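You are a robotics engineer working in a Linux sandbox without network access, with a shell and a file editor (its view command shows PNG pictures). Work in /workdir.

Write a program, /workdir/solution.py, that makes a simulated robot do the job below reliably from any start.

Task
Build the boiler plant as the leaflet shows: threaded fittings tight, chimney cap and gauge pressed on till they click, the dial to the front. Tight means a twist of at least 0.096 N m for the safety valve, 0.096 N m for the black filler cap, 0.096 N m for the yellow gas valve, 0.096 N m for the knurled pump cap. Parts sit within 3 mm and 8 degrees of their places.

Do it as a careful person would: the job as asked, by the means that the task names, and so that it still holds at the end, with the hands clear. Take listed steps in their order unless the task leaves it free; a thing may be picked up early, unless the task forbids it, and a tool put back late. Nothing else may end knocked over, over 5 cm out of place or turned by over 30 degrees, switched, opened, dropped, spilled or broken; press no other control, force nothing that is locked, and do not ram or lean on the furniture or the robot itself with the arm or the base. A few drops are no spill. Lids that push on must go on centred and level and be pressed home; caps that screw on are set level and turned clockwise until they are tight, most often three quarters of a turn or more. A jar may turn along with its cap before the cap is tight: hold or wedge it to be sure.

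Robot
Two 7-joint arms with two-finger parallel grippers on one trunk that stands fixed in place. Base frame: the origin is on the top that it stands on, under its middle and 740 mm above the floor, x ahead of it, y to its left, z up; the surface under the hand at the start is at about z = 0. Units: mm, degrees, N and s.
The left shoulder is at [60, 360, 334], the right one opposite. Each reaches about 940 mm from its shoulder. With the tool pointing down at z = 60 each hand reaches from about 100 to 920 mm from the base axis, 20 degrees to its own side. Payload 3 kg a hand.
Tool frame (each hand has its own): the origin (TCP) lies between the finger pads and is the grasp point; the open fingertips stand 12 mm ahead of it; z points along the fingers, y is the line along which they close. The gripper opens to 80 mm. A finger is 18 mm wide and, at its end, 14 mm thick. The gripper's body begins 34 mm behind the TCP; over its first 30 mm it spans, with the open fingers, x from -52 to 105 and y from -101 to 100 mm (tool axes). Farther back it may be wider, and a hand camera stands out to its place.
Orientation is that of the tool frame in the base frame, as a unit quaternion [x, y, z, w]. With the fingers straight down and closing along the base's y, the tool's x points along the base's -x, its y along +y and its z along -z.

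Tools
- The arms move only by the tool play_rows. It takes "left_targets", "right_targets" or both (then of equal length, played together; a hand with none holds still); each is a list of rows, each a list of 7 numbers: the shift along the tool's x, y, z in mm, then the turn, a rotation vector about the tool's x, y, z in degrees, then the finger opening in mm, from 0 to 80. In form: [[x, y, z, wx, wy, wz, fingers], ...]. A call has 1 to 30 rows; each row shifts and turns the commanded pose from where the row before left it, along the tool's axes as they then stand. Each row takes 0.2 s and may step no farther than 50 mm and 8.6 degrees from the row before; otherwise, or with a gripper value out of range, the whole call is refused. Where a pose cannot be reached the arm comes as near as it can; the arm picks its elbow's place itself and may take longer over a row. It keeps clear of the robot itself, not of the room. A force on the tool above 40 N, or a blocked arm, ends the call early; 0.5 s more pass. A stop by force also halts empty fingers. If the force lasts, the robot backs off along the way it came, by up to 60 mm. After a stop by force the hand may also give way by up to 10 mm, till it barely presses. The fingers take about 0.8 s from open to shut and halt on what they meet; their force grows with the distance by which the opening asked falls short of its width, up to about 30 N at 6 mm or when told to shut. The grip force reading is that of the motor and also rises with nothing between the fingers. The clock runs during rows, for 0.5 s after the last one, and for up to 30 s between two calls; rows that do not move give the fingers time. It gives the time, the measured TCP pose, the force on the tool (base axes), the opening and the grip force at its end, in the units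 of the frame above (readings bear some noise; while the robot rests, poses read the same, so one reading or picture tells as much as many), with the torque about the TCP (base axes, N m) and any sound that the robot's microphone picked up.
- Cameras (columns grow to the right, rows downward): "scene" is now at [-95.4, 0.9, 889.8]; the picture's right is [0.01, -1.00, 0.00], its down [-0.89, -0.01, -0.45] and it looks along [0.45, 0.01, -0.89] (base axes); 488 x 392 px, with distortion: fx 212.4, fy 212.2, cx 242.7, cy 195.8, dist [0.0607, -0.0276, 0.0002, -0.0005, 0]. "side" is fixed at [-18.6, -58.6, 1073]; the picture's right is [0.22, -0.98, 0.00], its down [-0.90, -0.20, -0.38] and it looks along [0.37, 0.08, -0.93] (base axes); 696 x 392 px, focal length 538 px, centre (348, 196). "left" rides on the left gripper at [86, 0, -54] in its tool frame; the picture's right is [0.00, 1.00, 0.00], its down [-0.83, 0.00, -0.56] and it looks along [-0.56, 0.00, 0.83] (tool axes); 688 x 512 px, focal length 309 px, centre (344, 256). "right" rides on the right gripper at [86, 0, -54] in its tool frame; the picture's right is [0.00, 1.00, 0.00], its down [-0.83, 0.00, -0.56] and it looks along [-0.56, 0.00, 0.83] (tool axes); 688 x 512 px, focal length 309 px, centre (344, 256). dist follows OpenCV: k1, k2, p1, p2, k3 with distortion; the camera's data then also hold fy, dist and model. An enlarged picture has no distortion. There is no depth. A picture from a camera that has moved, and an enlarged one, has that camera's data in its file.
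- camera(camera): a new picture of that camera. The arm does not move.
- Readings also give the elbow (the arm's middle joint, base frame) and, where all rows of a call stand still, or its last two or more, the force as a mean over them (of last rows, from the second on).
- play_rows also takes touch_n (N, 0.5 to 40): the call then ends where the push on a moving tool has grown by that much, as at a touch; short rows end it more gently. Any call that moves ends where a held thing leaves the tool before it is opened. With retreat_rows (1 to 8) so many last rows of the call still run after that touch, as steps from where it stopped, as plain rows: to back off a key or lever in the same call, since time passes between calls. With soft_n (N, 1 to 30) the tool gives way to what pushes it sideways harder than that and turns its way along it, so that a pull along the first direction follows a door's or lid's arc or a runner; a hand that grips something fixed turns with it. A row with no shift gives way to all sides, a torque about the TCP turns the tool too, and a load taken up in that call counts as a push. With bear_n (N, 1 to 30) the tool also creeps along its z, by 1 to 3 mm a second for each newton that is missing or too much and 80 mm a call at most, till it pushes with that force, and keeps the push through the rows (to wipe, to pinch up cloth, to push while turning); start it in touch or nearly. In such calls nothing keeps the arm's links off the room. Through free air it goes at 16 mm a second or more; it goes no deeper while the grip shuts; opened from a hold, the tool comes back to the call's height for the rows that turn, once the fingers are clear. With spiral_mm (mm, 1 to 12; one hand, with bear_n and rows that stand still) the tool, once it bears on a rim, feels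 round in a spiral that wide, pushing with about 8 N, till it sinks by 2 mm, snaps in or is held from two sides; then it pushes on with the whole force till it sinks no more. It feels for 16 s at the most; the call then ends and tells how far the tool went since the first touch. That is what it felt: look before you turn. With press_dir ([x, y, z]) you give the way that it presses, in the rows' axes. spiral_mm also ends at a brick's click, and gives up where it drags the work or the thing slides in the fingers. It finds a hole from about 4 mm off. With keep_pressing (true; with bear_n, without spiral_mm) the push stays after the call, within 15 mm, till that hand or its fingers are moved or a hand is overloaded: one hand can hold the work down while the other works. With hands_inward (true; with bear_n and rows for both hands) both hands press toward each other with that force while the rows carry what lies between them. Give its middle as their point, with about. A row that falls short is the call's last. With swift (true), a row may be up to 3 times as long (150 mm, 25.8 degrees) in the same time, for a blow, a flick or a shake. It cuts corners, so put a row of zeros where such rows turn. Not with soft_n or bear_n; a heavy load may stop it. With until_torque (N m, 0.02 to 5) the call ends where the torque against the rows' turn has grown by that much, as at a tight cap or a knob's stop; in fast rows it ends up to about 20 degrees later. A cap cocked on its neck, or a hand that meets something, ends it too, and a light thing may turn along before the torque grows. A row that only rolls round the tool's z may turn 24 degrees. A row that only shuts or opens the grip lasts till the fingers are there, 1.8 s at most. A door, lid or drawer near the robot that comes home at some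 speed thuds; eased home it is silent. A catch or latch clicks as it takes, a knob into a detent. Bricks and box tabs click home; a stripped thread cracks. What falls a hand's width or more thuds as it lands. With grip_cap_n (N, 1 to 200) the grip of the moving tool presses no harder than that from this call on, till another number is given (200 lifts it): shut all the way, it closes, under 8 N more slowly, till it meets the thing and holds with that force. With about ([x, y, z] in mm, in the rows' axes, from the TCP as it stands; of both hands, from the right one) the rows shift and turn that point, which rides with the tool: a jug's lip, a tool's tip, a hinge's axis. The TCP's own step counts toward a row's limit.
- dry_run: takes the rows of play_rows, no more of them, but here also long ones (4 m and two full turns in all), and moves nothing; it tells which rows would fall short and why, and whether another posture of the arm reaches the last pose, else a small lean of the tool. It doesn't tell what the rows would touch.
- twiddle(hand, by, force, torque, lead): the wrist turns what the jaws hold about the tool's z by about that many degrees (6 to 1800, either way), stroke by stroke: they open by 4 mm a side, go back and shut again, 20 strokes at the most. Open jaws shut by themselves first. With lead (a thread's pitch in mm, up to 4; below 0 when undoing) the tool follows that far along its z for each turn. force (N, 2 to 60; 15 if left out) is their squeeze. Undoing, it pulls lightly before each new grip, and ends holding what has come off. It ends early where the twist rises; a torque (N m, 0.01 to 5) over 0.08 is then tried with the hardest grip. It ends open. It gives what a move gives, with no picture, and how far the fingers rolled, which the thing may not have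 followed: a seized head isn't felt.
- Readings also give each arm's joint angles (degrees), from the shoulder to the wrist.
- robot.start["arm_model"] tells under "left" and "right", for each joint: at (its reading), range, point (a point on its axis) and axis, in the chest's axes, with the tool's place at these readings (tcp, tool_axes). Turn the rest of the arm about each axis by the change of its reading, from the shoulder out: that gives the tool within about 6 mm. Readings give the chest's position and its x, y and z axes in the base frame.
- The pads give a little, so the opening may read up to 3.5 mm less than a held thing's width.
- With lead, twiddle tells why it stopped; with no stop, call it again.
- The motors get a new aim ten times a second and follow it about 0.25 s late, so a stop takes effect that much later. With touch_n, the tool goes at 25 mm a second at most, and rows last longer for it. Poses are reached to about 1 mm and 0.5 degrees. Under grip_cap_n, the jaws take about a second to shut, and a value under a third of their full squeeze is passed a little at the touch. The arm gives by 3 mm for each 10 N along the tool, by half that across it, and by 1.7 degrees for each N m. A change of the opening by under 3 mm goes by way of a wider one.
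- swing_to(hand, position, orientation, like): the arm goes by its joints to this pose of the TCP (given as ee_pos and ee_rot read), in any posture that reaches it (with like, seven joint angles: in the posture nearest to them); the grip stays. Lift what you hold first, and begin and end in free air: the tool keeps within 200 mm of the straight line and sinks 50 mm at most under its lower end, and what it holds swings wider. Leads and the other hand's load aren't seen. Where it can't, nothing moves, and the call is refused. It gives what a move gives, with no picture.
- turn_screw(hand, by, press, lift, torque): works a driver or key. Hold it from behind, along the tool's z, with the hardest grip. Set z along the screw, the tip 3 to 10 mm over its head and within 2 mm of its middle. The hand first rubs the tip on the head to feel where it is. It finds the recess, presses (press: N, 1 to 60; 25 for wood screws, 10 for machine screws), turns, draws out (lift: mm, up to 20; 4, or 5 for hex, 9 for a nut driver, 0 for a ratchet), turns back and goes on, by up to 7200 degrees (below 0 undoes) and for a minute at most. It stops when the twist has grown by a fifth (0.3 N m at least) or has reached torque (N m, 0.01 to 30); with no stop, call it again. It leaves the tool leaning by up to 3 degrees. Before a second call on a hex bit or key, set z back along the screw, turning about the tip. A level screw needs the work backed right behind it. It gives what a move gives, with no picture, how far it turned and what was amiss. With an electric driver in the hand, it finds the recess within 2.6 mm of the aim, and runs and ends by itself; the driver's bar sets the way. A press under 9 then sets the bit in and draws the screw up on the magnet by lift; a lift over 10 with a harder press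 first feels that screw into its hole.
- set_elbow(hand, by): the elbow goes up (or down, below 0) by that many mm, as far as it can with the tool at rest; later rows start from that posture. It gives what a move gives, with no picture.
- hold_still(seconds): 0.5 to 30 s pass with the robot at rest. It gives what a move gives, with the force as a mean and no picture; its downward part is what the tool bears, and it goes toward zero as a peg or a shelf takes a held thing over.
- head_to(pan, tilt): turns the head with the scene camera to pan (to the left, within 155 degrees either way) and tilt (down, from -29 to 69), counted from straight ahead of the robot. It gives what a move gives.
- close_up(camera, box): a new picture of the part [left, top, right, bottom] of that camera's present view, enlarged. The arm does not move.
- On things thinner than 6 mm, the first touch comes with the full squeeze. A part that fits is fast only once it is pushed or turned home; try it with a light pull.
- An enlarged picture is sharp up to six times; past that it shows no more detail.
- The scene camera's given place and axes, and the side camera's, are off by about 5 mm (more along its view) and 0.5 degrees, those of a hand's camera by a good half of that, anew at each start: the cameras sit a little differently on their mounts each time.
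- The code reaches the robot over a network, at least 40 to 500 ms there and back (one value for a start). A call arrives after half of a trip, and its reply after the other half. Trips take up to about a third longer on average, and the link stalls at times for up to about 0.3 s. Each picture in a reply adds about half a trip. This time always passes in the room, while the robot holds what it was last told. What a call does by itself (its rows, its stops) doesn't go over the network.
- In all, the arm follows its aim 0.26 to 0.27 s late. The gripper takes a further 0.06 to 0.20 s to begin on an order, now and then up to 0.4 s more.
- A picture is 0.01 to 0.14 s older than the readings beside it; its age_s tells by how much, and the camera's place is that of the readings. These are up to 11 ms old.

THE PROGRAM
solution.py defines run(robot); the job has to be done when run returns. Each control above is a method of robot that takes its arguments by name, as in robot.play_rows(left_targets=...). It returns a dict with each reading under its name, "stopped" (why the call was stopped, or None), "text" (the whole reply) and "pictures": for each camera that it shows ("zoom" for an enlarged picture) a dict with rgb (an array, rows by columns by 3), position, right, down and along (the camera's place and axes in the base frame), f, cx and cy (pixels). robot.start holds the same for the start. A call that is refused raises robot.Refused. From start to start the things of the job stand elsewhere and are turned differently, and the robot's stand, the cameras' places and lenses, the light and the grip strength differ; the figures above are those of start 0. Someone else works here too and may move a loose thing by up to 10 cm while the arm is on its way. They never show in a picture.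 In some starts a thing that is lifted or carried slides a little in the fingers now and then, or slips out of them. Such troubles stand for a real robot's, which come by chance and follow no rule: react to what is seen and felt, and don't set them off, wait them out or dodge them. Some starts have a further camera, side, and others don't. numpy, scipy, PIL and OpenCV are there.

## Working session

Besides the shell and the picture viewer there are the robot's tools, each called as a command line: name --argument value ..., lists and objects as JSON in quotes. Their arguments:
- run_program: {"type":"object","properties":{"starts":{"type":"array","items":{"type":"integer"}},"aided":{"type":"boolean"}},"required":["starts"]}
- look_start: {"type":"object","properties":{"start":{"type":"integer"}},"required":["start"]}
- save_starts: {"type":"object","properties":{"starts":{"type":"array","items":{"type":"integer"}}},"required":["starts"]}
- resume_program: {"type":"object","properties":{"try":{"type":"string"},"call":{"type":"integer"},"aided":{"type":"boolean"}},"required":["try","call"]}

Start 0 reads:
time: 0.0
left_ee_pos: [608.6, 180.2, 291.4]
left_ee_rot: [0.0, 1.0, 0.0, 0.0]
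left_wrist_force: [0.3, -0.4, 0.0]
left_torque: [-0.01, 0.0, 0.0]
left_opening: 79.9
left_grip_force: 0.1
left_joint angles: [12.6, 7.3, 5.8, 115.5, -0.9, 57.2, 18.7]
left_elbow: [177.5, 326.8, 638.7]
right_ee_pos: [625.8, -236.9, 295.0]
right_ee_rot: [0.0, 1.0, 0.0, 0.0]
right_wrist_force: [0.8, 0.0, -0.2]
right_torque: [0.0, 0.0, 0.02]
right_opening: 80.2
right_grip_force: 0.0
right_joint angles: [6.9, 7.4, 5.6, 114.8, -0.8, 57.8, 12.9]
right_elbow: [179.9, -340.6, 635.4]
chest position: [0.1, 0.0, 333.9]
chest axes: [[1.0, 0.0, 0.0], [0.0, 1.0, 0.0], [0.0, 0.0, 1.0]]
head pan, tilt: [0.8, 63.2]
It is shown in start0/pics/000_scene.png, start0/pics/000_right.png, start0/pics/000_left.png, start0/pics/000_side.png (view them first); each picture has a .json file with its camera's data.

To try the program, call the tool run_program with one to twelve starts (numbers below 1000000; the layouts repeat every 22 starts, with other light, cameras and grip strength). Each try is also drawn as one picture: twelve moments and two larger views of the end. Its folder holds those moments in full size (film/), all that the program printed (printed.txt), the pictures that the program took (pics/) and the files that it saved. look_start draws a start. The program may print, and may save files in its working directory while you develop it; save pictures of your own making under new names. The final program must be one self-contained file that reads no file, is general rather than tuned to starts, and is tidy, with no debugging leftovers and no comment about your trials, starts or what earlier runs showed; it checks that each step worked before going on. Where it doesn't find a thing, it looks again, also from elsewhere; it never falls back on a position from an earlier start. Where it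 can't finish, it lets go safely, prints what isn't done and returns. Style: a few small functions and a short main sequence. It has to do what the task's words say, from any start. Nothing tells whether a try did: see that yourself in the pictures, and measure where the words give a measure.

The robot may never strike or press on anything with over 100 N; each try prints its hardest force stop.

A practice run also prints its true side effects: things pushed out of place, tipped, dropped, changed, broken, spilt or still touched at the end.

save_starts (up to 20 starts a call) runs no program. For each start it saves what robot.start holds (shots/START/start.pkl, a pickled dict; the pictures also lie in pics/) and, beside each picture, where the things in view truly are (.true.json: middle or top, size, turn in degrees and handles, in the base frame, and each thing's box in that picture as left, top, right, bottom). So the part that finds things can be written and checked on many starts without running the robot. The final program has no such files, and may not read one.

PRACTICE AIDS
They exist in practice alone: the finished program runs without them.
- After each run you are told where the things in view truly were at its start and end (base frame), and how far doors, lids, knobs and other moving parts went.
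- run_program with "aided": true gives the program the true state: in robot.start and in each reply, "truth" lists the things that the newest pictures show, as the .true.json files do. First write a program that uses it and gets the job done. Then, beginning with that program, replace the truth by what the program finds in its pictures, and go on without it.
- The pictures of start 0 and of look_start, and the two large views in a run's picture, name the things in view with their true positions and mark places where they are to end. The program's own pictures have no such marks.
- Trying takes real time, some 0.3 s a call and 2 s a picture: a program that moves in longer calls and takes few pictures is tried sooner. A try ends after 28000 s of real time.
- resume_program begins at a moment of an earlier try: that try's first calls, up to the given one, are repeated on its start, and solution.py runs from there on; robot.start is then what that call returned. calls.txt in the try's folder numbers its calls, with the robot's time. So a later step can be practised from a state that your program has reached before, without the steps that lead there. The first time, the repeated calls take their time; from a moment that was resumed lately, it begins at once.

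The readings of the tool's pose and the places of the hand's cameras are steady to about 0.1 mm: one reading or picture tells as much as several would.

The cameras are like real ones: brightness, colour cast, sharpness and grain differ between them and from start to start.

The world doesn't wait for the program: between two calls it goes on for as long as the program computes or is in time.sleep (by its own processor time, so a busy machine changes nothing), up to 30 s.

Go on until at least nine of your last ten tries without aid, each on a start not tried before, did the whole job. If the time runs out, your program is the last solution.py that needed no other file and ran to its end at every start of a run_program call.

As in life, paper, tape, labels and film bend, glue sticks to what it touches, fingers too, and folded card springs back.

```bash
cd /workdir; ls -laR . | head -50; cat start0/pics/*.json; nproc; free -g; python3 -c "import cv2, scipy, numpy, sys; print(cv2.__version__, scipy.__version__, numpy.__version__, sys.version)"; pip list 2>/dev/null
```

```text
.:
total 16
drwxr-xr-x  4 agent agent 4096 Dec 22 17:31 .
drwxr-xr-x 22 root  root  4096 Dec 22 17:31 ..
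drwxr-xr-x  2 agent agent 4096 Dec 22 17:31 pics
drwxr-xr-x  3 agent agent 4096 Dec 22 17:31 start0

./pics:
total 8
drwxr-xr-x 2 agent agent 4096 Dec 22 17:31 .
drwxr-xr-x 4 agent agent 4096 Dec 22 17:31 ..

./start0:
total 12
drwxr-xr-x 3 agent agent 4096 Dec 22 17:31 .
drwxr-xr-x 4 agent agent 4096 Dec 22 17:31 ..
drwxr-xr-x 2 agent agent 4096 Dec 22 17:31 pics

./start0/pics:
total 1464
drwxr-xr-x 2 agent agent   4096 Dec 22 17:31 .
drwxr-xr-x 3 agent agent   4096 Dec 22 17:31 ..
-rw-r--r-- 1 agent agent    192 Jan  1  1970 000_left.json
-rw-r--r-- 1 agent agent 419877 Jan  1  1970 000_left.png
-rw-r--r-- 1 agent agent    195 Jan  1  1970 000_right.json
-rw-r--r-- 1 agent agent 404799 Jan  1  1970 000_right.png
-rw-r--r-- 1 agent agent    272 Jan  1  1970 000_scene.json
-rw-r--r-- 1 agent agent 269776 Jan  1  1970 000_scene.png
-rw-r--r-- 1 agent agent    196 Jan  1  1970 000_side.json
-rw-r--r-- 1 agent agent 375512 Jan  1  1970 000_side.png
{"position": [523.4, 179.8, 345.5], "right": [-0.0008, 1.0, -0.0009], "down": [0.8271, 0.0012, 0.562], "along": [0.562, -0.0003, -0.8271], "f": 309.2, "cx": 344.0, "cy": 256.0, "age_s": 0.031}{"position": [539.1, -237.3, 349.1], "right": [-0.0006, 1.0, -0.0011], "down": [0.8272, 0.0011, 0.5619], "along": [0.5619, -0.0005, -0.8272], "f": 309.2, "cx": 344.0, "cy": 256.0, "age_s": 0.029}{"position": [-95.4, 0.9, 889.8], "right": [0.0148, -0.9999, 0.0], "down": [-0.8922, -0.0132, -0.4515], "along": [0.4515, 0.0067, -0.8922], "f": 212.4, "cx": 242.7, "cy": 195.8, "fy": 212.2, "dist": [0.0607, -0.0276, 0.0002, -0.0005, 0], "model": "radial", "age_s": 0.026}{"position": [-18.6, -58.6, 1073.0], "right": [0.2198, -0.9755, 0.0], "down": [-0.9034, -0.2035, -0.3774], "along": [0.3681, 0.0829, -0.9261], "f": 538.5, "cx": 348.0, "cy": 196.0,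 "age_s": 0.105}2
               total        used        free      shared  buff/cache   available
Mem:               3           0           3           0           0           3
Swap:              0           0           0
4.12.0 1.16.1 2.3.5 3.13.15 (main, Aug  5 2026, 12:25:43) [GCC 15.3.0]
```

View /workdir/start0/pics/000_scene.png

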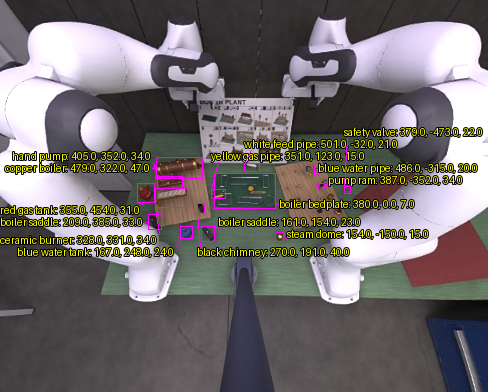

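View /workdir/start0/pics/000_right.png

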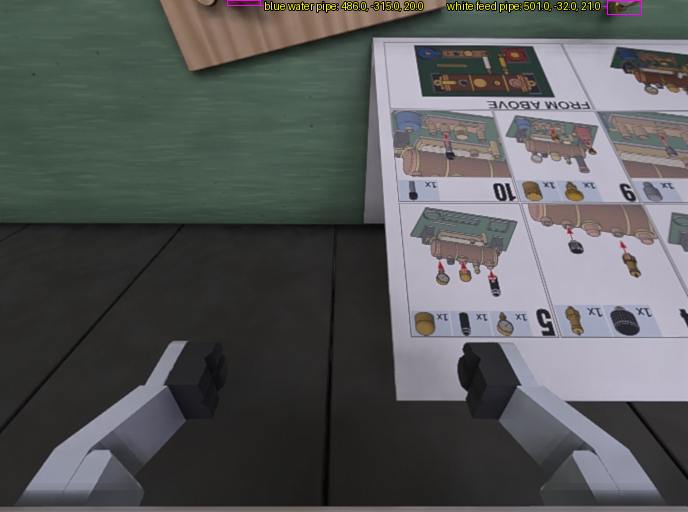

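View /workdir/start0/pics/000_left.png

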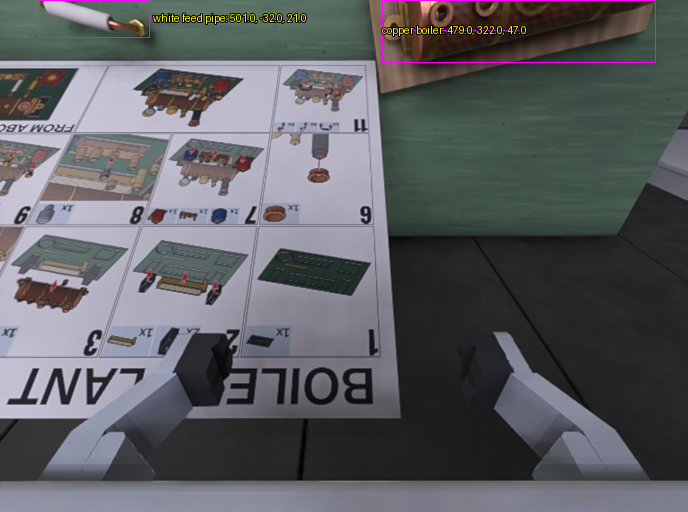

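View /workdir/start0/pics/000_side.png

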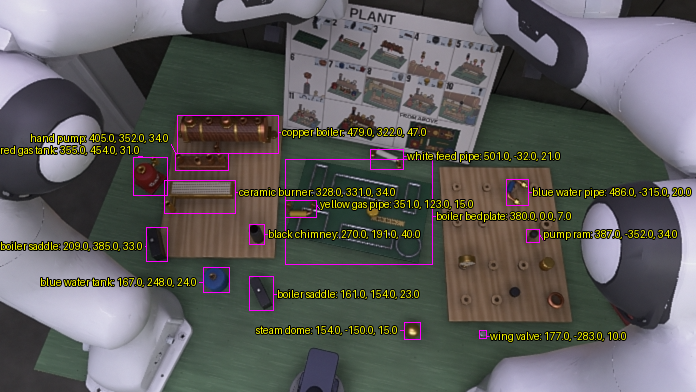

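save_starts --starts '[0,1,2,3,4,5,6,7,8,9,10,11,12,13,14,15,16,17,18,19]'

```text
shots/0: start.pkl, pics/000_scene.true.json, pics/000_right.true.json, pics/000_left.true.json, pics/000_side.true.json
shots/1: start.pkl, pics/000_scene.true.json, pics/000_right.true.json, pics/000_left.true.json, pics/000_side.true.json
shots/2: start.pkl, pics/000_scene.true.json, pics/000_right.true.json, pics/000_left.true.json, pics/000_side.true.json
shots/3: start.pkl, pics/000_scene.true.json, pics/000_right.true.json, pics/000_left.true.json, pics/000_side.true.json
shots/4: start.pkl, pics/000_scene.true.json, pics/000_right.true.json, pics/000_left.true.json, pics/000_side.true.json
shots/5: start.pkl, pics/000_scene.true.json, pics/000_right.true.json, pics/000_left.true.json, pics/000_side.true.json
shots/6: start.pkl, pics/000_scene.true.json, pics/000_right.true.json, pics/000_left.true.json, pics/000_side.true.json
shots/7: start.pkl, pics/000_scene.true.json, pics/000_right.true.json, pics/000_left.true.json, pics/000_side.true.json
shots/8: start.pkl, pics/000_scene.true.json, pics/000_right.true.json, pics/000_left.true.json, pics/000_side.true.json
shots/9: start.pkl, pics/000_scene.true.json, pics/000_right.true.json, pics/000_left.true.json, pics/000_side.true.json
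shots/10: start.pkl, pics/000_scene.true.json, pics/000_right.true.json, pics/000_left.true.json, pics/000_side.true.json
shots/11: start.pkl, pics/000_scene.true.json, pics/000_right.true.json, pics/000_left.true.json, pics/000_side.true.json
shots/12: start.pkl, pics/000_scene.true.json, pics/000_right.true.json, pics/000_left.true.json, pics/000_side.true.json
shots/13: start.pkl, pics/000_scene.true.json, pics/000_right.true.json, pics/000_left.true.json, pics/000_side.true.json
shots/14: start.pkl, pics/000_scene.true.json, pics/000_right.true.json, pics/000_left.true.json, pics/000_side.true.json
shots/15: start.pkl, pics/000_scene.true.json, pics/000_right.true.json, pics/000_left.true.json, pics/000_side.true.json
shots/16: start.pkl, pics/000_scene.true.json, pics/000_right.true.json, pics/000_left.true.json, pics/000_side.true.json
shots/17: start.pkl, pics/000_scene.true.json, pics/000_right.true.json, pics/000_left.true.json, pics/000_side.true.json
shots/18: start.pkl, pics/000_scene.true.json, pics/000_right.true.json, pics/000_left.true.json, pics/000_side.true.json
shots/19: start.pkl, pics/000_scene.true.json, pics/000_right.true.json, pics/000_left.true.json, pics/000_side.true.json
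```

look_start --start 1

```text
time: 0.0
left_ee_pos: [591.9, 100.6, 236.8]
left_ee_rot: [-0.001, 1.0, 0.0, 0.0]
left_wrist_force: [0.0, 0.7, 0.1]
left_torque: [0.01, 0.03, -0.01]
left_opening: 79.9
left_grip_force: 0.0
left_joint angles: [21.3, 13.5, 4.9, 115.6, -1.5, 50.9, 27.1]
left_elbow: [201.8, 297.2, 623.3]
right_ee_pos: [490.8, -424.9, 326.3]
right_ee_rot: [0.0, 1.0, 0.0, 0.0]
right_wrist_force: [-0.7, 0.2, 0.5]
right_torque: [0.0, 0.0, 0.02]
right_opening: 80.0
right_grip_force: 0.1
right_joint angles: [-8.6, -18.9, 0.0, 139.8, 0.0, 59.1, -8.6]
right_elbow: [34.0, -358.0, 663.3]
chest position: [-0.1, -0.1, 334.0]
chest axes: [[1.0, 0.0004, 0.0], [-0.0004, 1.0, 0.0], [0.0, 0.0, 1.0]]
head pan, tilt: [-4.7, 61.4]
pictures: runs/002_start1/pics/000_scene.png, runs/002_start1/pics/000_right.png, runs/002_start1/pics/000_left.png, runs/002_start1/pics/000_side.png
```

```bash
cd /workdir; ls shots/0/pics; cat shots/0/pics/000_scene.true.json; echo; cat shots/0/pics/000_side.true.json; python3 -c "
import pickle
d=pickle.load(open('shots/0/start.pkl','rb'))
for k,v in d.items():
    if k=='pictures':
        for c,p in v.items(): print(c,{a:(b.shape if a=='rgb' else b) for a,b in p.items()})
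    else: print(k,repr(v))
"
```

```text
000_left.json
000_left.png
000_left.true.json
000_right.json
000_right.png
000_right.true.json
000_scene.json
000_scene.png
000_scene.true.json
000_side.json
000_side.png
000_side.true.json
{"time_s": 0.0, "things": [{"name": "boiler bedplate", "centre": [380.0, 0.0, 7.0], "size": [280.0, 180.0, 14.0], "yaw": -90.0, "tilt": 0, "foot_top_z": [0.0, 14.0], "box": [214, 173, 275, 208]}, {"name": "ceramic burner", "centre": [328.0, 331.0, 34.0], "size": [132.0, 70.0, 48.0], "yaw": -78.0, "tilt": 0, "foot_top_z": [10.0, 58.0], "box": [155, 188, 187, 207]}, {"name": "boiler saddle", "centre": [209.0, 385.0, 33.0], "size": [20.0, 60.0, 46.0], "yaw": -59.0, "tilt": 0, "foot_top_z": [10.0, 56.0], "box": [148, 214, 161, 229]}, {"name": "boiler saddle", "centre": [161.0, 154.0, 23.0], "size": [20.0, 60.0, 46.0], "yaw": 131.0, "tilt": 0, "foot_top_z": [0.0, 46.0], "box": [201, 226, 214, 241]}, {"name": "copper boiler", "centre": [479.0, 322.0, 47.0], "size": [223.0, 74.0, 73.0], "yaw": -78.0, "tilt": 0, "foot_top_z": [10.0, 83.0], "box": [156, 157, 202, 178]}, {"name": "steam dome", "centre": [154.0, -150.0, 15.0], "size": [30.0, 30.0, 30.0], "yaw": 99.0, "tilt": 0, "foot_top_z": [0.0, 30.0], "box": [275, 232, 283, 241]}, {"name": "black chimney", "centre": [270.0, 191.0, 40.0], "size": [24.0, 24.0, 60.0], "yaw": -78.0, "tilt": 0, "foot_top_z": [10.0, 70.0], "box": [197, 203, 204, 213]}, {"name": "red gas tank", "centre": [355.0, 454.0, 31.0], "size": [66.0, 50.0, 61.0], "yaw": -19.0, "tilt": 0, "foot_top_z": [0.0, 61.0], "box": [137, 183, 154, 202]}, {"name": "blue water tank", "centre": [167.0, 248.0, 24.0], "size": [44.0, 44.0, 48.0], "yaw": -126.0, "tilt": 0, "foot_top_z": [0.0, 48.0], "box": [180, 226, 192, 238]}, {"name": "hand pump", "centre":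 [405.0, 352.0, 34.0], "size": [104.0, 24.0, 48.0], "yaw": -78.0, "tilt": 0, "foot_top_z": [10.0, 58.0], "box": [157, 176, 182, 188]}, {"name": "wing valve", "centre": [177.0, -283.0, 10.0], "size": [12.0, 12.0, 19.0], "yaw": -138.0, "tilt": 0, "foot_top_z": [0.0, 19.0]}, {"name": "pump ram", "centre": [387.0, -352.0, 34.0], "size": [16.0, 16.0, 47.0], "yaw": -9.0, "tilt": 0, "foot_top_z": [10.0, 57.0], "box": [318, 183, 324, 189]}, {"name": "yellow gas pipe", "centre": [351.0, 123.0, 15.0], "size": [64.0, 13.0, 42.0], "yaw": 99.0, "tilt": 70, "foot_top_z": [-4.0, 33.0], "box": [211, 189, 225, 198]}, {"name": "white feed pipe", "centre": [501.0, -32.0, 21.0], "size": [76.0, 13.0, 42.0], "yaw": -104.0, "tilt": 0, "foot_top_z": [0.0, 42.0], "box": [244, 163, 259, 171]}, {"name": "blue water pipe", "centre": [486.0, -315.0, 20.0], "size": [55.0, 13.0, 42.0], "yaw": 166.0, "tilt": 72, "foot_top_z": [8.0, 33.0], "box": [305, 165, 314, 175]}, {"name": "safety valve", "centre": [379.0, -473.0, 22.0], "size": [16.0, 18.0, 43.0], "yaw": -77.0, "tilt": 0, "foot_top_z": [0.0, 43.0], "box": [344, 186, 350, 193]}]}
{"time_s": 0.0, "things": [{"name": "boiler bedplate", "centre": [380.0, 0.0, 7.0], "size": [280.0, 180.0, 14.0], "yaw": -90.0, "tilt": 0, "foot_top_z": [0.0, 14.0], "box": [285, 159, 432, 264]}, {"name": "ceramic burner", "centre": [328.0, 331.0, 34.0], "size": [132.0, 70.0, 48.0], "yaw": -78.0, "tilt": 0, "foot_top_z": [10.0, 58.0], "box": [164, 180, 235, 213]}, {"name": "boiler saddle", "centre": [209.0, 385.0, 33.0], "size": [20.0, 60.0, 46.0], "yaw": -59.0, "tilt": 0, "foot_top_z": [10.0, 56.0], "box": [146, 227, 167, 261]}, {"name": "boiler saddle", "centre": [161.0, 154.0, 23.0], "size": [20.0, 60.0, 46.0], "yaw": 131.0, "tilt": 0, "foot_top_z": [0.0, 46.0], "box":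 [249, 276, 273, 310]}, {"name": "copper boiler", "centre": [479.0, 322.0, 47.0], "size": [223.0, 74.0, 73.0], "yaw": -78.0, "tilt": 0, "foot_top_z": [10.0, 83.0], "box": [177, 115, 278, 153]}, {"name": "steam dome", "centre": [154.0, -150.0, 15.0], "size": [30.0, 30.0, 30.0], "yaw": 99.0, "tilt": 0, "foot_top_z": [0.0, 30.0], "box": [404, 322, 420, 339]}, {"name": "black chimney", "centre": [270.0, 191.0, 40.0], "size": [24.0, 24.0, 60.0], "yaw": -78.0, "tilt": 0, "foot_top_z": [10.0, 70.0], "box": [249, 224, 264, 244]}, {"name": "red gas tank", "centre": [355.0, 454.0, 31.0], "size": [66.0, 50.0, 61.0], "yaw": -19.0, "tilt": 0, "foot_top_z": [0.0, 61.0], "box": [133, 157, 167, 195]}, {"name": "blue water tank", "centre": [167.0, 248.0, 24.0], "size": [44.0, 44.0, 48.0], "yaw": -126.0, "tilt": 0, "foot_top_z": [0.0, 48.0], "box": [203, 267, 229, 292]}, {"name": "hand pump", "centre": [405.0, 352.0, 34.0], "size": [104.0, 24.0, 48.0], "yaw": -78.0, "tilt": 0, "foot_top_z": [10.0, 58.0], "box": [175, 153, 228, 170]}, {"name": "wing valve", "centre": [177.0, -283.0, 10.0], "size": [12.0, 12.0, 19.0], "yaw": -138.0, "tilt": 0, "foot_top_z": [0.0, 19.0], "box": [479, 330, 486, 338]}, {"name": "pump ram", "centre": [387.0, -352.0, 34.0], "size": [16.0, 16.0, 47.0], "yaw": -9.0, "tilt": 0, "foot_top_z": [10.0, 57.0], "box": [526, 229, 539, 242]}, {"name": "yellow gas pipe", "centre": [351.0, 123.0, 15.0], "size": [64.0, 13.0, 42.0], "yaw": 99.0, "tilt": 70, "foot_top_z": [-4.0, 33.0], "box": [285, 200, 316, 217]}, {"name": "white feed pipe", "centre": [501.0, -32.0, 21.0], "size": [76.0, 13.0, 42.0], "yaw": -104.0, "tilt": 0, "foot_top_z": [0.0, 42.0], "box": [370, 149, 403, 169]}, {"name": "blue water pipe", "centre": [486.0, -315.0, 20.0], "size": [55.0, 13.0, 42.0], "yaw":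 166.0, "tilt": 72, "foot_top_z": [8.0, 33.0], "box": [506, 179, 528, 205]}, {"name": "safety valve", "centre": [379.0, -473.0, 22.0], "size": [16.0, 18.0, 43.0], "yaw": -77.0, "tilt": 0, "foot_top_z": [0.0, 43.0]}]}stopped None
text 'time: 0.0\nleft_ee_pos: [608.6, 180.2, 291.4]\nleft_ee_rot: [0.0, 1.0, 0.0, 0.0]\nleft_wrist_force: [0.3, -0.4, 0.0]\nleft_torque: [-0.01, 0.0, 0.0]\nleft_opening: 79.9\nleft_grip_force: 0.1\nleft_joint angles: [12.6, 7.3, 5.8, 115.5, -0.9, 57.2, 18.7]\nleft_elbow: [177.5, 326.8, 638.7]\nright_ee_pos: [625.8, -236.9, 295.0]\nright_ee_rot: [0.0, 1.0, 0.0, 0.0]\nright_wrist_force: [0.8, 0.0, -0.2]\nright_torque: [0.0, 0.0, 0.02]\nright_opening: 80.2\nright_grip_force: 0.0\nright_joint angles: [6.9, 7.4, 5.6, 114.8, -0.8, 57.8, 12.9]\nright_elbow: [179.9, -340.6, 635.4]\nchest position: [0.1, 0.0, 333.9]\nchest axes: [[1.0, 0.0, 0.0], [0.0, 1.0, 0.0], [0.0, 0.0, 1.0]]\nhead pan, tilt: [0.8, 63.2]'
time 0.0
left_ee_pos [608.6, 180.2, 291.4]
left_ee_rot [0.0, 1.0, 0.0, 0.0]
left_wrist_force [0.3, -0.4, 0.0]
left_torque [-0.01, 0.0, 0.0]
left_opening 79.9
left_grip_force 0.1
left_joint angles [12.6, 7.3, 5.8, 115.5, -0.9, 57.2, 18.7]
left_elbow [177.5, 326.8, 638.7]
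right_ee_pos [625.8, -236.9, 295.0]
right_ee_rot [0.0, 1.0, 0.0, 0.0]
right_wrist_force [0.8, 0.0, -0.2]
right_torque [0.0, 0.0, 0.02]
right_opening 80.2
right_grip_force 0.0
right_joint angles [6.9, 7.4, 5.6, 114.8, -0.8, 57.8, 12.9]
right_elbow [179.9, -340.6, 635.4]
chest position [0.1, 0.0, 333.9]
chest axes [[1.0, 0.0, 0.0], [0.0, 1.0, 0.0], [0.0, 0.0, 1.0]]
head pan, tilt [0.8, 63.2]
scene {'position': array([-95.4,   0.9, 889.8]), 'right': array([ 0.0148, -0.9999,  0.    ]), 'down': array([-0.8922, -0.0132, -0.4515]), 'along': array([ 0.4515,  0.0067, -0.8922]), 'f': 212.4, 'cx': 242.7, 'cy': 195.8, 'fy': 212.2, 'dist': array([ 0.0607, -0.0276,  0.0002, -0.0005,  0.    ]), 'model': 'radial', 'age_s': 0.026, 'rgb': (392, 488, 3)}
right {'position': array([ 539.1, -237.3,  349.1]), 'right': array([-6.0e-04,  1.0e+00, -1.1e-03]), 'down': array([0.8272, 0.0011, 0.5619]), 'along': array([ 5.619e-01, -5.000e-04, -8.272e-01]), 'f': 309.2, 'cx': 344.0, 'cy': 256.0, 'age_s': 0.029, 'rgb': (512, 688, 3)}
left {'position': array([523.4, 179.8, 345.5]), 'right': array([-8.e-04,  1.e+00, -9.e-04]), 'down': array([0.8271, 0.0012, 0.562 ]), 'along': array([ 5.620e-01, -3.000e-04, -8.271e-01]), 'f': 309.2, 'cx': 344.0, 'cy': 256.0, 'age_s': 0.031, 'rgb': (512, 688, 3)}
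side {'position': array([ -18.6,  -58.6, 1073. ]), 'right': array([ 0.2198, -0.9755,  0.    ]), 'down': array([-0.9034, -0.2035, -0.3774]), 'along': array([ 0.3681,  0.0829, -0.9261]), 'f': 538.5, 'cx': 348.0, 'cy': 196.0, 'age_s': 0.105, 'rgb': (392, 696, 3)}
arm_model {'left': {'at': [12.57, 7.32, 5.76, 115.5, -0.87, 57.23, 18.75], 'range': [[-164.0, 164.0], [-99.0, 99.0], [-164.0, 164.0], [6.0, 174.0], [-164.0, 164.0], [-33.0, 179.0], [-209.0, 119.0]], 'point': [[60.0, 360.0, 0.0], [60.0, 360.0, 0.0], [99.3, 351.2, 313.5], [176.9, 325.5, 303.0], [525.4, 208.5, 164.5], [525.4, 208.5, 164.5], [608.7, 180.2, 57.5]], 'axis': [[0.0, 0.0, -1.0], [0.2175, 0.9761, 0.0], [-0.1243, 0.0277, -0.9919], [0.3136, 0.9495, -0.0128], [-0.7962, 0.2702, 0.5413], [0.3214, 0.947, 0.0], [0.0, 0.0, 1.0]], 'slides': [False, False, False, False, False, False, False], 'tcp': [608.7, 180.2, -42.5], 'tool_axes': [[-1.0, -0.0001, 0.0], [-0.0001, 1.0, 0.0], [0.0, 0.0, -1.0]]}, 'right': {'at': [6.88, 7.39, 5.57, 114.84, -0.84, 57.8, 12.86], 'range': [[-164.0, 164.0], [-99.0, 99.0], [-164.0, 164.0], [6.0, 174.0], [-164.0, 164.0], [-33.0, 179.0], [-209.0, 119.0]], 'point': [[60.0, -360.0, 0.0], [60.0, -360.0, 0.0], [100.4, -355.1, 313.4], [180.3, -337.4, 302.8], [540.2, -256.6, 168.0], [540.2, -256.6, 168.0], [626.0, -237.0, 61.0]], 'axis': [[0.0, 0.0, 1.0], [-0.1197, 0.9928, 0.0], [0.1278, 0.0154, 0.9917], [-0.2147, 0.9766, 0.0125], [0.825, 0.1882, -0.5329], [-0.2224, 0.975, 0.0], [0.0, 0.0, -1.0]], 'slides': [False, False, False, False, False, False, False], 'tcp': [626.0, -237.0, -39.0], 'tool_axes': [[-1.0, 0.0001, 0.0], [0.0001, 1.0, 0.0], [0.0, 0.0, -1.0]]}}
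```

View /workdir/runs/002_start1/pics/000_side.png

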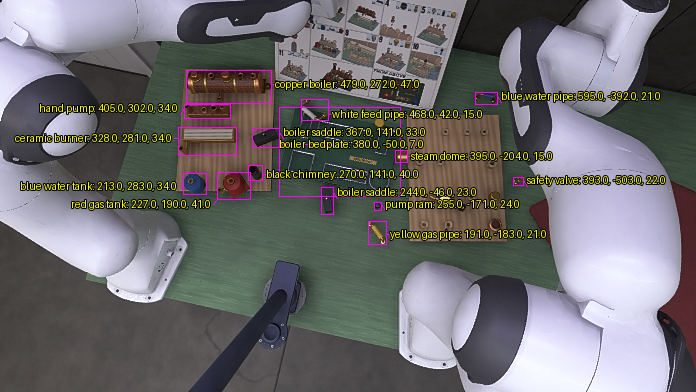

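```bash
cd /workdir; python3 -c "
import json,glob,os
from collections import defaultdict
T=defaultdict(list)
for s in range(20):
    seen={}
    for f in glob.glob(f'shots/{s}/pics/*.true.json'):
        for t in json.load(open(f))['things']:
            seen[(t['name'],tuple(t['centre']))]=t
    for (n,c),t in seen.items(): T[n].append((s,t))
for n,l in T.items():
    print(n,l[0][1]['size'], {k for s,t in l for k in t})
    for s,t in l: print('   ',s,[int(x) for x in t['centre']],int(t['yaw']),t['tilt'],t['foot_top_z'], end=';')
    print()
"; python3 -c "
import cv2,numpy as np,os
ims=[]
for s in range(20):
    p=f'/workdir/shots/{s}/pics/000_side.png'
    if os.path.exists(p):
        im=cv2.imread(p); print(s,im.shape,end=' ')
        im=cv2.resize(im,(696,392))
    else: im=np.zeros((392,696,3),np.uint8); print(s,'none',end=' ')
    cv2.putText(im,str(s),(5,25),0,1,(0,255,255),2); ims.append(im)
os.makedirs('/workdir/tmp',exist_ok=True)
for k in range(0,20,6):
    l=ims[k:k+6]
    while len(l)<6:l.append(np.zeros_like(ims[0]))
    cv2.imwrite(f'/workdir/tmp/side{k}.png',np.vstack([np.hstack(l[i:i+2]) for i in (0,2,4)]))
"
```

```text
boiler bedplate [280.0, 180.0, 14.0] {'centre', 'foot_top_z', 'box', 'size', 'yaw', 'name', 'tilt'}
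    0 [380, 0, 7] -90 0 [0.0, 14.0];    1 [380, -50, 7] -90 0 [0.0, 14.0];    2 [255, 99, 7] 22 0 [0.0, 14.0];    3 [380, -50, 7] -90 0 [0.0, 14.0];    4 [380, 0, 7] -90 0 [0.0, 14.0];    5 [321, 84, 7] -15 0 [0.0, 14.0];    6 [380, 50, 7] -90 0 [0.0, 14.0];    7 [380, 50, 7] -90 0 [0.0, 14.0];    8 [380, -50, 7] -90 0 [0.0, 14.0];    9 [380, 150, 7] -90 0 [0.0, 14.0];    10 [380, 50, 7] -90 0 [0.0, 14.0];    11 [380, 0, 7] -90 0 [0.0, 14.0];    12 [330, 0, 7] -90 0 [0.0, 14.0];    13 [380, 100, 7] -90 0 [0.0, 14.0];    14 [380, 50, 7] -90 0 [0.0, 14.0];    15 [380, -50, 7] -90 0 [0.0, 14.0];    16 [380, 50, 7] -90 0 [0.0, 14.0];    17 [380, 50, 7] -90 0 [0.0, 14.0];    18 [331, 158, 7] 170 0 [0.0, 14.0];    19 [339, -80, 7] 0 0 [0.0, 14.0];
ceramic burner [132.0, 70.0, 48.0] {'centre', 'foot_top_z', 'box', 'size', 'yaw', 'name', 'tilt'}
    0 [328, 331, 34] -78 0 [10.0, 58.0];    1 [328, 281, 34] -78 0 [10.0, 58.0];    2 [318, 445, 34] -73 0 [10.0, 58.0];    3 [295, 434, 26] 144 13 [-8.0, 59.0];    4 [329, 340, 34] -81 0 [10.0, 58.0];    5 [328, 431, 34] -78 0 [10.0, 58.0];    6 [206, 320, 34] -139 0 [10.0, 58.0];    7 [212, 488, 24] -172 0 [0.0, 48.0];    8 [328, 281, 34] -78 0 [10.0, 58.0];    9 [149, 553, 24] -104 0 [0.0, 48.0];    10 [328, 381, 34] -78 0 [10.0, 58.0];    11 [218, 445, 26] 57 3 [0.0, 52.0];    12 [278, 332, 34] -79 0 [10.0, 58.0];    13 [328, 431, 34] -78 0 [10.0, 58.0];    14 [328, 381, 34] -78 0 [10.0, 58.0];    15 [328, 281, 34] -78 0 [10.0, 58.0];    16 [277, 385, 34] 108 0 [10.0, 58.0];    17 [220, 268, 34] -81 0 [10.0, 58.0];    18 [328, 481, 34] -78 0 [10.0, 58.0];    19 [313, 289, 34] -80 0 [10.0, 58.0];
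boiler saddle [20.0, 60.0, 46.0] {'centre', 'foot_top_z', 'box', 'size', 'yaw', 'name', 'tilt'}
    0 [209, 385, 33] -59 0 [10.0, 56.0];    0 [161, 154, 23] 131 0 [0.0, 46.0];    1 [367, 141, 33] -144 0 [10.0, 56.0];    1 [244, -46, 23] -67 0 [0.0, 46.0];    2 [174, 346, 23] 11 0 [0.0, 46.0];    2 [161, 434, 23] 27 0 [0.0, 46.0];    3 [194, 190, 23] 65 0 [0.0, 46.0];    3 [138, 66, 23] -68 0 [0.0, 46.0];    4 [156, 96, 23] -125 0 [0.0, 46.0];    4 [259, 18, 23] -16 0 [0.0, 46.0];    5 [185, 339, 10] -129 90 [0.0, 20.0];    5 [412, 263, 23] -88 0 [0.0, 46.0];    6 [283, 498, 23] 45 0 [0.0, 46.0];    6 [569, 369, 23] 0 0 [0.0, 46.0];    7 [135, 137, 23] -147 0 [0.0, 46.0];    7 [421, 500, 30] 17 13 [0.0, 59.0];    8 [200, 369, 28] 169 10 [0.0, 56.0];    8 [175, 255, 28] 81 10 [0.0, 56.0];    9 [246, 190, 23] -18 0 [0.0, 46.0];    9 [222, 350, 33] 100 5 [7.0, 58.0];    10 [201, 404, 33] 41 0 [10.0, 56.0];    10 [203, 319, 31] -105 17 [0.0, 62.0];    11 [157, 259, 23] 17 0 [0.0, 46.0];    11 [169, 181, 23] -130 0 [0.0, 46.0];    12 [147, 213, 23] 33 0 [0.0, 46.0];    12 [165, 269, 33] 50 0 [10.0, 56.0];    13 [204, 435, 33] 46 0 [10.0, 56.0];    13 [248, 557, 23] 29 0 [0.0, 46.0];    14 [232, 103, 23] -89 0 [0.0, 46.0];    14 [172, 194, 23] 159 0 [0.0, 46.0];    15 [192, 251, 30] -103 15 [0.0, 60.0];    15 [137, 117, 23] 71 0 [0.0, 46.0];    16 [187, 454, 23] 123 0 [0.0, 46.0];    16 [190, 329, 23] 33 0 [0.0, 46.0];    17 [330, 383, 33] -169 0 [10.0, 56.0];    17 [175, 170, 23] 53 0 [0.0, 46.0];    18 [142, 499, 23] -92 0 [0.0, 46.0];    18 [251, 369, 33] 83 0 [10.0, 56.0];    19 [179, 142, 23] -140 0 [0.0, 46.0];    19 [313, 108, 29] -161 13 [0.0, 59.0];
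copper boiler [223.0, 74.0, 73.0] {'centre', 'foot_top_z', 'box', 'size', 'yaw', 'name', 'tilt'}
    0 [479, 322, 47] -78 0 [10.0, 83.0];    1 [479, 272, 47] -78 0 [10.0, 83.0];    2 [469, 450, 47] -73 0 [10.0, 83.0];    3 [482, 316, 47] -77 0 [10.0, 83.0];    4 [479, 323, 47] -81 0 [10.0, 83.0];    5 [479, 422, 47] -78 0 [10.0, 83.0];    6 [473, 379, 47] -77 0 [10.0, 83.0];    7 [461, 351, 47] -80 0 [10.0, 83.0];    8 [479, 272, 47] -78 0 [10.0, 83.0];    9 [479, 472, 47] -78 0 [10.0, 83.0];    10 [479, 372, 47] -78 0 [10.0, 83.0];    11 [479, 322, 47] -78 0 [10.0, 83.0];    12 [429, 321, 47] -79 0 [10.0, 83.0];    13 [479, 422, 47] -78 0 [10.0, 83.0];    14 [479, 372, 47] -78 0 [10.0, 83.0];    15 [479, 272, 47] -78 0 [10.0, 83.0];    16 [479, 372, 47] -78 0 [10.0, 83.0];    17 [483, 381, 47] -78 0 [10.0, 83.0];    18 [479, 472, 47] -78 0 [10.0, 83.0];    19 [463, 274, 47] -80 0 [10.0, 83.0];
steam dome [30.0, 30.0, 30.0] {'centre', 'foot_top_z', 'size', 'yaw', 'name', 'tilt'}
    0 [154, -150, 15] 99 0 [0.0, 30.0];    1 [395, -204, 15] -169 90 [-2.0, 32.0];    2 [417, -214, 25] -44 0 [10.0, 40.0];    3 [419, -523, 15] -149 0 [0.0, 30.0];    4 [174, -367, 15] 145 0 [0.0, 30.0];    5 [170, -158, 15] 170 0 [0.0, 30.0];    6 [389, -385, 20] 153 24 [-3.0, 42.0];    7 [441, -147, 25] 35 0 [10.0, 40.0];    8 [252, -128, 15] 167 0 [0.0, 30.0];    9 [208, 49, 15] -83 90 [-4.0, 33.0];    10 [347, -413, 15] -23 0 [0.0, 30.0];    11 [459, -438, 15] -158 0 [0.0, 30.0];    12 [265, -449, 15] -29 0 [0.0, 30.0];    13 [422, -208, 25] 22 0 [10.0, 40.0];    14 [262, -44, 15] 143 0 [0.0, 30.0];    15 [429, -381, 25] -178 0 [10.0, 40.0];    16 [154, -169, 15] 113 0 [0.0, 30.0];    17 [419, -103, 19] 57 20 [-2.0, 40.0];    18 [444, -188, 25] 133 0 [10.0, 40.0];    19 [413, -381, 25] 175 0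 [10.0, 40.0];
black chimney [24.0, 24.0, 60.0] {'centre', 'foot_top_z', 'size', 'yaw', 'name', 'tilt'}
    0 [270, 191, 40] -78 0 [10.0, 70.0];    1 [270, 141, 40] -78 0 [10.0, 70.0];    2 [273, 301, 40] -73 0 [10.0, 70.0];    3 [274, 154, 40] -80 0 [10.0, 70.0];    4 [245, 193, 40] -52 0 [10.0, 70.0];    5 [270, 291, 40] -78 0 [10.0, 70.0];    6 [268, 243, 40] -77 0 [10.0, 70.0];    7 [270, 241, 40] -78 0 [10.0, 70.0];    8 [284, 114, 40] -79 0 [10.0, 70.0];    9 [300, 339, 40] 17 0 [10.0, 70.0];    10 [311, 218, 40] 59 0 [10.0, 70.0];    11 [270, 191, 40] -78 0 [10.0, 70.0];    12 [219, 193, 40] -79 0 [10.0, 70.0];    13 [270, 291, 40] -78 0 [10.0, 70.0];    14 [270, 241, 40] -78 0 [10.0, 70.0];    15 [270, 141, 40] -78 0 [10.0, 70.0];    16 [270, 241, 40] -78 0 [10.0, 70.0];    17 [274, 250, 40] -78 0 [10.0, 70.0];    18 [270, 341, 40] -78 0 [10.0, 70.0];    19 [250, 151, 40] -80 0 [10.0, 70.0];
red gas tank [66.0, 50.0, 61.0] {'centre', 'foot_top_z', 'box', 'size', 'yaw', 'name', 'tilt'}
    0 [355, 454, 31] -19 0 [0.0, 61.0];    1 [227, 190, 41] 137 0 [10.0, 71.0];    2 [378, 322, 41] 23 0 [10.0, 71.0];    3 [215, -43, 31] 126 0 [0.0, 61.0];    4 [589, 293, 31] 67 0 [0.0, 61.0];    5 [167, 475, 36] 90 15 [0.0, 72.0];    6 [369, 254, 41] 115 0 [10.0, 71.0];    7 [137, 242, 31] -176 0 [0.0, 61.0];    8 [183, 185, 35] 146 9 [-2.0, 72.0];    9 [201, 310, 31] 45 0 [0.0, 61.0];    10 [150, 88, 31] 177 0 [0.0, 61.0];    11 [219, 86, 31] 7 0 [0.0, 61.0];    12 [303, 187, 41] -70 0 [10.0, 71.0];    13 [172, 104, 31] -65 0 [0.0, 61.0];    14 [208, 443, 41] 85 0 [10.0, 71.0];    15 [144, -55, 31] 170 0 [0.0, 61.0];    16 [194, 170, 31] -50 0 [0.0, 61.0];    17 [361, 301, 41] -69 0 [10.0, 71.0];    18 [338, 607, 31] 104 0 [0.0, 61.0];    19 [220, 425, 31] 105 0 [0.0, 61.0];
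blue water tank [44.0, 44.0, 48.0] {'centre', 'foot_top_z', 'box', 'size', 'yaw', 'name', 'tilt'}
    0 [167, 248, 24] -126 0 [0.0, 48.0];    1 [213, 283, 34] 8 0 [10.0, 58.0];    2 [490, 196, 24] -83 0 [0.0, 48.0];    3 [193, 264, 29] -135 16 [-3.0, 60.0];    4 [417, 227, 34] -81 0 [10.0, 58.0];    5 [349, 298, 34] 68 0 [10.0, 58.0];    6 [246, 45, 24] 41 0 [0.0, 48.0];    7 [198, 41, 24] -60 0 [0.0, 48.0];    8 [182, 40, 24] -124 0 [0.0, 48.0];    9 [580, 497, 24] -162 0 [0.0, 48.0];    10 [209, 167, 24] -146 0 [0.0, 48.0];    11 [321, 379, 34] 137 0 [10.0, 58.0];    12 [125, 88, 24] -41 0 [0.0, 48.0];    13 [248, 122, 24] 88 0 [0.0, 48.0];    14 [237, 313, 34] 11 0 [10.0, 58.0];    15 [200, 30, 24] 80 0 [0.0, 48.0];    16 [202, 257, 29] -86 15 [-1.0, 58.0];    17 [262, 396, 34] -77 0 [10.0, 58.0];    18 [422, 373, 34] -78 0 [10.0, 58.0];    19 [403, 96, 24] -159 0 [0.0, 48.0];
hand pump [104.0, 24.0, 48.0] {'centre', 'foot_top_z', 'box', 'size', 'yaw', 'name', 'tilt'}
    0 [405, 352, 34] -78 0 [10.0, 58.0];    1 [405, 302, 34] -78 0 [10.0, 58.0];    2 [392, 473, 34] -73 0 [10.0, 58.0];    3 [354, 263, 34] 83 0 [10.0, 58.0];    4 [162, 237, 27] -145 26 [0.0, 54.0];    5 [587, 414, 24] -102 0 [0.0, 48.0];    6 [345, 498, 31] 81 8 [0.0, 62.0];    7 [346, 390, 34] -103 0 [10.0, 58.0];    8 [405, 302, 34] -78 0 [10.0, 58.0];    9 [309, 556, 34] -143 0 [10.0, 58.0];    10 [405, 402, 34] -78 0 [10.0, 58.0];    11 [405, 352, 34] -78 0 [10.0, 58.0];    12 [177, 450, 24] -103 0 [0.0, 48.0];    13 [236, 327, 34] 96 0 [10.0, 58.0];    14 [405, 402, 34] -78 0 [10.0, 58.0];    15 [405, 302, 34] -78 0 [10.0, 58.0];    16 [405, 402, 34] -78 0 [10.0, 58.0];    17 [409, 412, 34] -78 0 [10.0, 58.0];    18 [405, 502, 34] -78 0 [10.0, 58.0];    19 [144, 235, 24] -135 0 [0.0, 48.0];
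wing valve [12.0, 12.0, 19.0] {'centre', 'foot_top_z', 'box', 'size', 'yaw', 'name', 'tilt'}
    0 [177, -283, 10] -138 0 [0.0, 19.0];    1 [457, -176, 18] 162 0 [8.0, 27.0];    2 [465, 2, 10] -50 0 [0.0, 19.0];    3 [605, -411, 6] -47 90 [-2.0, 15.0];    4 [566, -284, 10] -60 0 [0.0, 19.0];    7 [262, -230, 20] -153 0 [10.0, 29.0];    8 [435, -180, 18] 12 0 [8.0, 27.0];    10 [231, -5, 10] -52 0 [0.0, 19.0];    11 [186, -90, 10] 163 0 [0.0, 19.0];    12 [423, -452, 10] -160 0 [0.0, 19.0];    13 [405, -325, 10] -85 0 [0.0, 19.0];    14 [437, -242, 20] -99 0 [10.0, 29.0];    15 [389, -214, 10] 148 180 [0.0, 19.0];    16 [173, -24, 10] 168 0 [0.0, 19.0];    17 [573, -196, 10] -43 0 [0.0, 19.0];    18 [386, -6, 10] -43 0 [0.0, 19.0];    19 [197, -301, 20] 124 0 [10.0, 29.0];
pump ram [16.0, 16.0, 47.0] {'centre', 'foot_top_z', 'box', 'size', 'yaw', 'name', 'tilt'}
    0 [387, -352, 34] -9 0 [10.0, 57.0];    1 [255, -171, 24] -46 0 [0.0, 47.0];    2 [158, -90, 24] -29 0 [0.0, 47.0];    3 [416, -262, 34] -175 0 [10.0, 57.0];    4 [411, -218, 34] 177 0 [10.0, 57.0];    5 [592, -186, 24] -91 0 [0.0, 47.0];    6 [163, -170, 24] -119 0 [0.0, 47.0];    7 [376, -163, 34] 25 0 [10.0, 57.0];    8 [569, -395, 24] -96 0 [0.0, 47.0];    9 [144, -140, 24] -172 0 [0.0, 47.0];    10 [418, -415, 24] -19 0 [0.0, 47.0];    11 [435, -61, 32] -115 0 [8.0, 55.0];    12 [131, -455, 24] -142 0 [0.0, 47.0];    13 [192, -96, 24] 70 0 [0.0, 47.0];    14 [166, -159, 24] -4 0 [0.0, 47.0];    15 [270, -512, 24] -56 0 [0.0, 47.0];    16 [203, -359, 24] -159 0 [0.0, 47.0];    17 [447, -171, 34] -174 0 [10.0, 57.0];    18 [421, -254, 34] -54 0 [10.0, 57.0];    19 [489, -191, 24] 160 0 [0.0, 47.0];
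yellow gas pipe [64.0, 13.0, 42.0] {'centre', 'foot_top_z', 'box', 'size', 'yaw', 'name', 'tilt'}
    0 [351, 123, 15] 99 70 [-4.0, 33.0];    1 [191, -183, 21] -132 0 [0.0, 42.0];    2 [260, 45, 29] -179 0 [8.0, 50.0];    3 [217, -130, 21] 141 0 [0.0, 42.0];    4 [304, -167, 21] -12 0 [0.0, 42.0];    5 [222, -18, 21] 95 0 [0.0, 42.0];    6 [310, 114, 13] 6 79 [-2.0, 28.0];    7 [611, -291, 7] 31 92 [-1.0, 14.0];    8 [435, -321, 31] 60 0 [10.0, 52.0];    9 [381, -142, 31] -28 0 [10.0, 52.0];    10 [444, -206, 31] 98 0 [10.0, 52.0];    11 [268, -176, 21] -150 0 [0.0, 42.0];    12 [101, -11, 21] -63 0 [0.0, 42.0];    13 [157, 0, 21] 171 0 [0.0, 42.0];    14 [491, -56, 21] 131 0 [0.0, 42.0];    15 [290, -160, 12] 93 114 [-2.0, 27.0];    16 [334, -170, 31] 136 0 [10.0, 52.0];    17 [486, 111, 11] 100 109 [-2.0, 24.0];    18 [168, -217, 21] 14 0 [0.0, 42.0];    19 [432, -201, 21] -164 0 [0.0, 42.0];
white feed pipe [76.0, 13.0, 42.0] {'centre', 'foot_top_z', 'box', 'size', 'yaw', 'name', 'tilt'}
    0 [501, -32, 21] -104 0 [0.0, 42.0];    1 [468, 42, 15] 59 68 [-4.0, 34.0];    2 [291, -23, 21] 88 0 [0.0, 42.0];    3 [510, -308, 31] -122 0 [10.0, 52.0];    4 [502, -398, 31] -175 0 [10.0, 52.0];    5 [396, -258, 31] -80 0 [10.0, 52.0];    6 [481, 141, 16] -2 101 [-7.0, 38.0];    7 [486, -381, 21] -119 0 [0.0, 42.0];    8 [518, -423, 17] -40 71 [-3.0, 36.0];    9 [488, -285, 21] 39 0 [0.0, 42.0];    10 [181, -262, 21] -86 0 [0.0, 42.0];    11 [154, -163, 21] 149 0 [0.0, 42.0];    12 [375, -166, 30] -103 2 [8.0, 52.0];    13 [206, -205, 16] -108 92 [9.0, 24.0];    14 [360, 85, 29] -156 0 [8.0, 50.0];    15 [493, -130, 21] -126 0 [0.0, 42.0];    16 [254, -31, 21] -1 0 [0.0, 42.0];    17 [445, -34, 29] 135 0 [8.0, 50.0];    18 [317, 271, 11] -2 108 [-2.0, 24.0];    19 [419, -127, 29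] 133 0 [8.0, 50.0];
blue water pipe [55.0, 13.0, 42.0] {'centre', 'foot_top_z', 'box', 'size', 'yaw', 'name', 'tilt'}
    0 [486, -315, 20] 166 72 [8.0, 33.0];    1 [595, -392, 21] 91 0 [0.0, 42.0];    2 [593, -190, 21] -164 0 [0.0, 42.0];    3 [560, -462, 21] -157 0 [0.0, 42.0];    4 [339, -343, 31] 122 0 [10.0, 52.0];    5 [318, -185, 31] -168 0 [10.0, 52.0];    6 [295, -49, 16] -118 82 [5.0, 26.0];    7 [213, -374, 21] 127 0 [0.0, 42.0];    8 [275, -523, 21] -17 0 [0.0, 42.0];    9 [572, -110, 21] 77 0 [0.0, 42.0];    10 [192, -333, 7] -138 92 [-1.0, 14.0];    11 [191, -363, 21] -56 0 [0.0, 42.0];    12 [340, -433, 11] 85 98 [-5.0, 26.0];    13 [355, -22, 29] -136 0 [8.0, 50.0];    14 [440, -397, 21] 123 0 [0.0, 42.0];    15 [411, -119, 29] -137 0 [8.0, 50.0];    16 [436, -196, 31] 77 0 [10.0, 52.0];    17 [258, -321, 31] 31 0 [10.0, 52.0];    18 [467, -317, 21] 13 0 [0.0, 42.0];    19 [288, -521, 21] 178 0 [0.0, 42.0];
safety valve [16.0, 18.0, 43.0] {'centre', 'foot_top_z', 'box', 'size', 'yaw', 'name', 'tilt'}
    0 [379, -473, 22] -77 0 [0.0, 43.0];    1 [393, -503, 22] -12 0 [0.0, 43.0];    2 [517, -127, 32] -80 0 [10.0, 53.0];    3 [491, -490, 22] 66 0 [0.0, 43.0];    4 [293, -91, 30] 16 0 [8.0, 51.0];    5 [176, 130, 22] -34 0 [0.0, 43.0];    6 [177, -281, 22] -98 0 [0.0, 43.0];    7 [251, 20, 8] 180 92 [-1.0, 17.0];    8 [160, -213, 22] 127 0 [0.0, 43.0];    9 [461, 138, 30] -80 0 [8.0, 51.0];    10 [363, 70, 30] 137 0 [8.0, 51.0];    11 [299, -318, 32] -102 0 [10.0, 53.0];    12 [415, -218, 32] -17 0 [10.0, 53.0];    13 [243, -21, 22] -29 0 [0.0, 43.0];    14 [518, -335, 32] -65 0 [10.0, 53.0];    15 [182, -335, 12] -169 71 [-2.0, 27.0];    16 [419, -358, 32] -87 0 [10.0, 53.0];    17 [400, 51, 30] -80 0 [8.0, 51.0];    18 [285, 128, 30] -101 0 [8.0, 51.0];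    19 [340, 32, 22] 92 0 [0.0, 43.0];
black filler cap [19.0, 19.0, 20.0] {'centre', 'foot_top_z', 'size', 'yaw', 'name', 'tilt'}
    5 [288, -233, 20] -3 0 [10.0, 30.0];    6 [266, -225, 19] -36 90 [6.0, 33.0];    9 [256, -179, 19] -162 90 [6.0, 33.0];
0 (392, 696, 3) 1 (392, 696, 3) 2 (392, 696, 3) 3 (392, 696, 3) 4 (392, 696, 3) 5 (392, 696, 3) 6 (392, 696, 3) 7 (392, 696, 3) 8 (392, 696, 3) 9 (392, 696, 3) 10 (392, 696, 3) 11 (392, 696, 3) 12 (392, 696, 3) 13 (392, 696, 3) 14 (392, 696, 3) 15 (392, 696, 3) 16 (392, 696, 3) 17 (392, 696, 3) 18 (392, 696, 3) 19 (392, 696, 3) 
```

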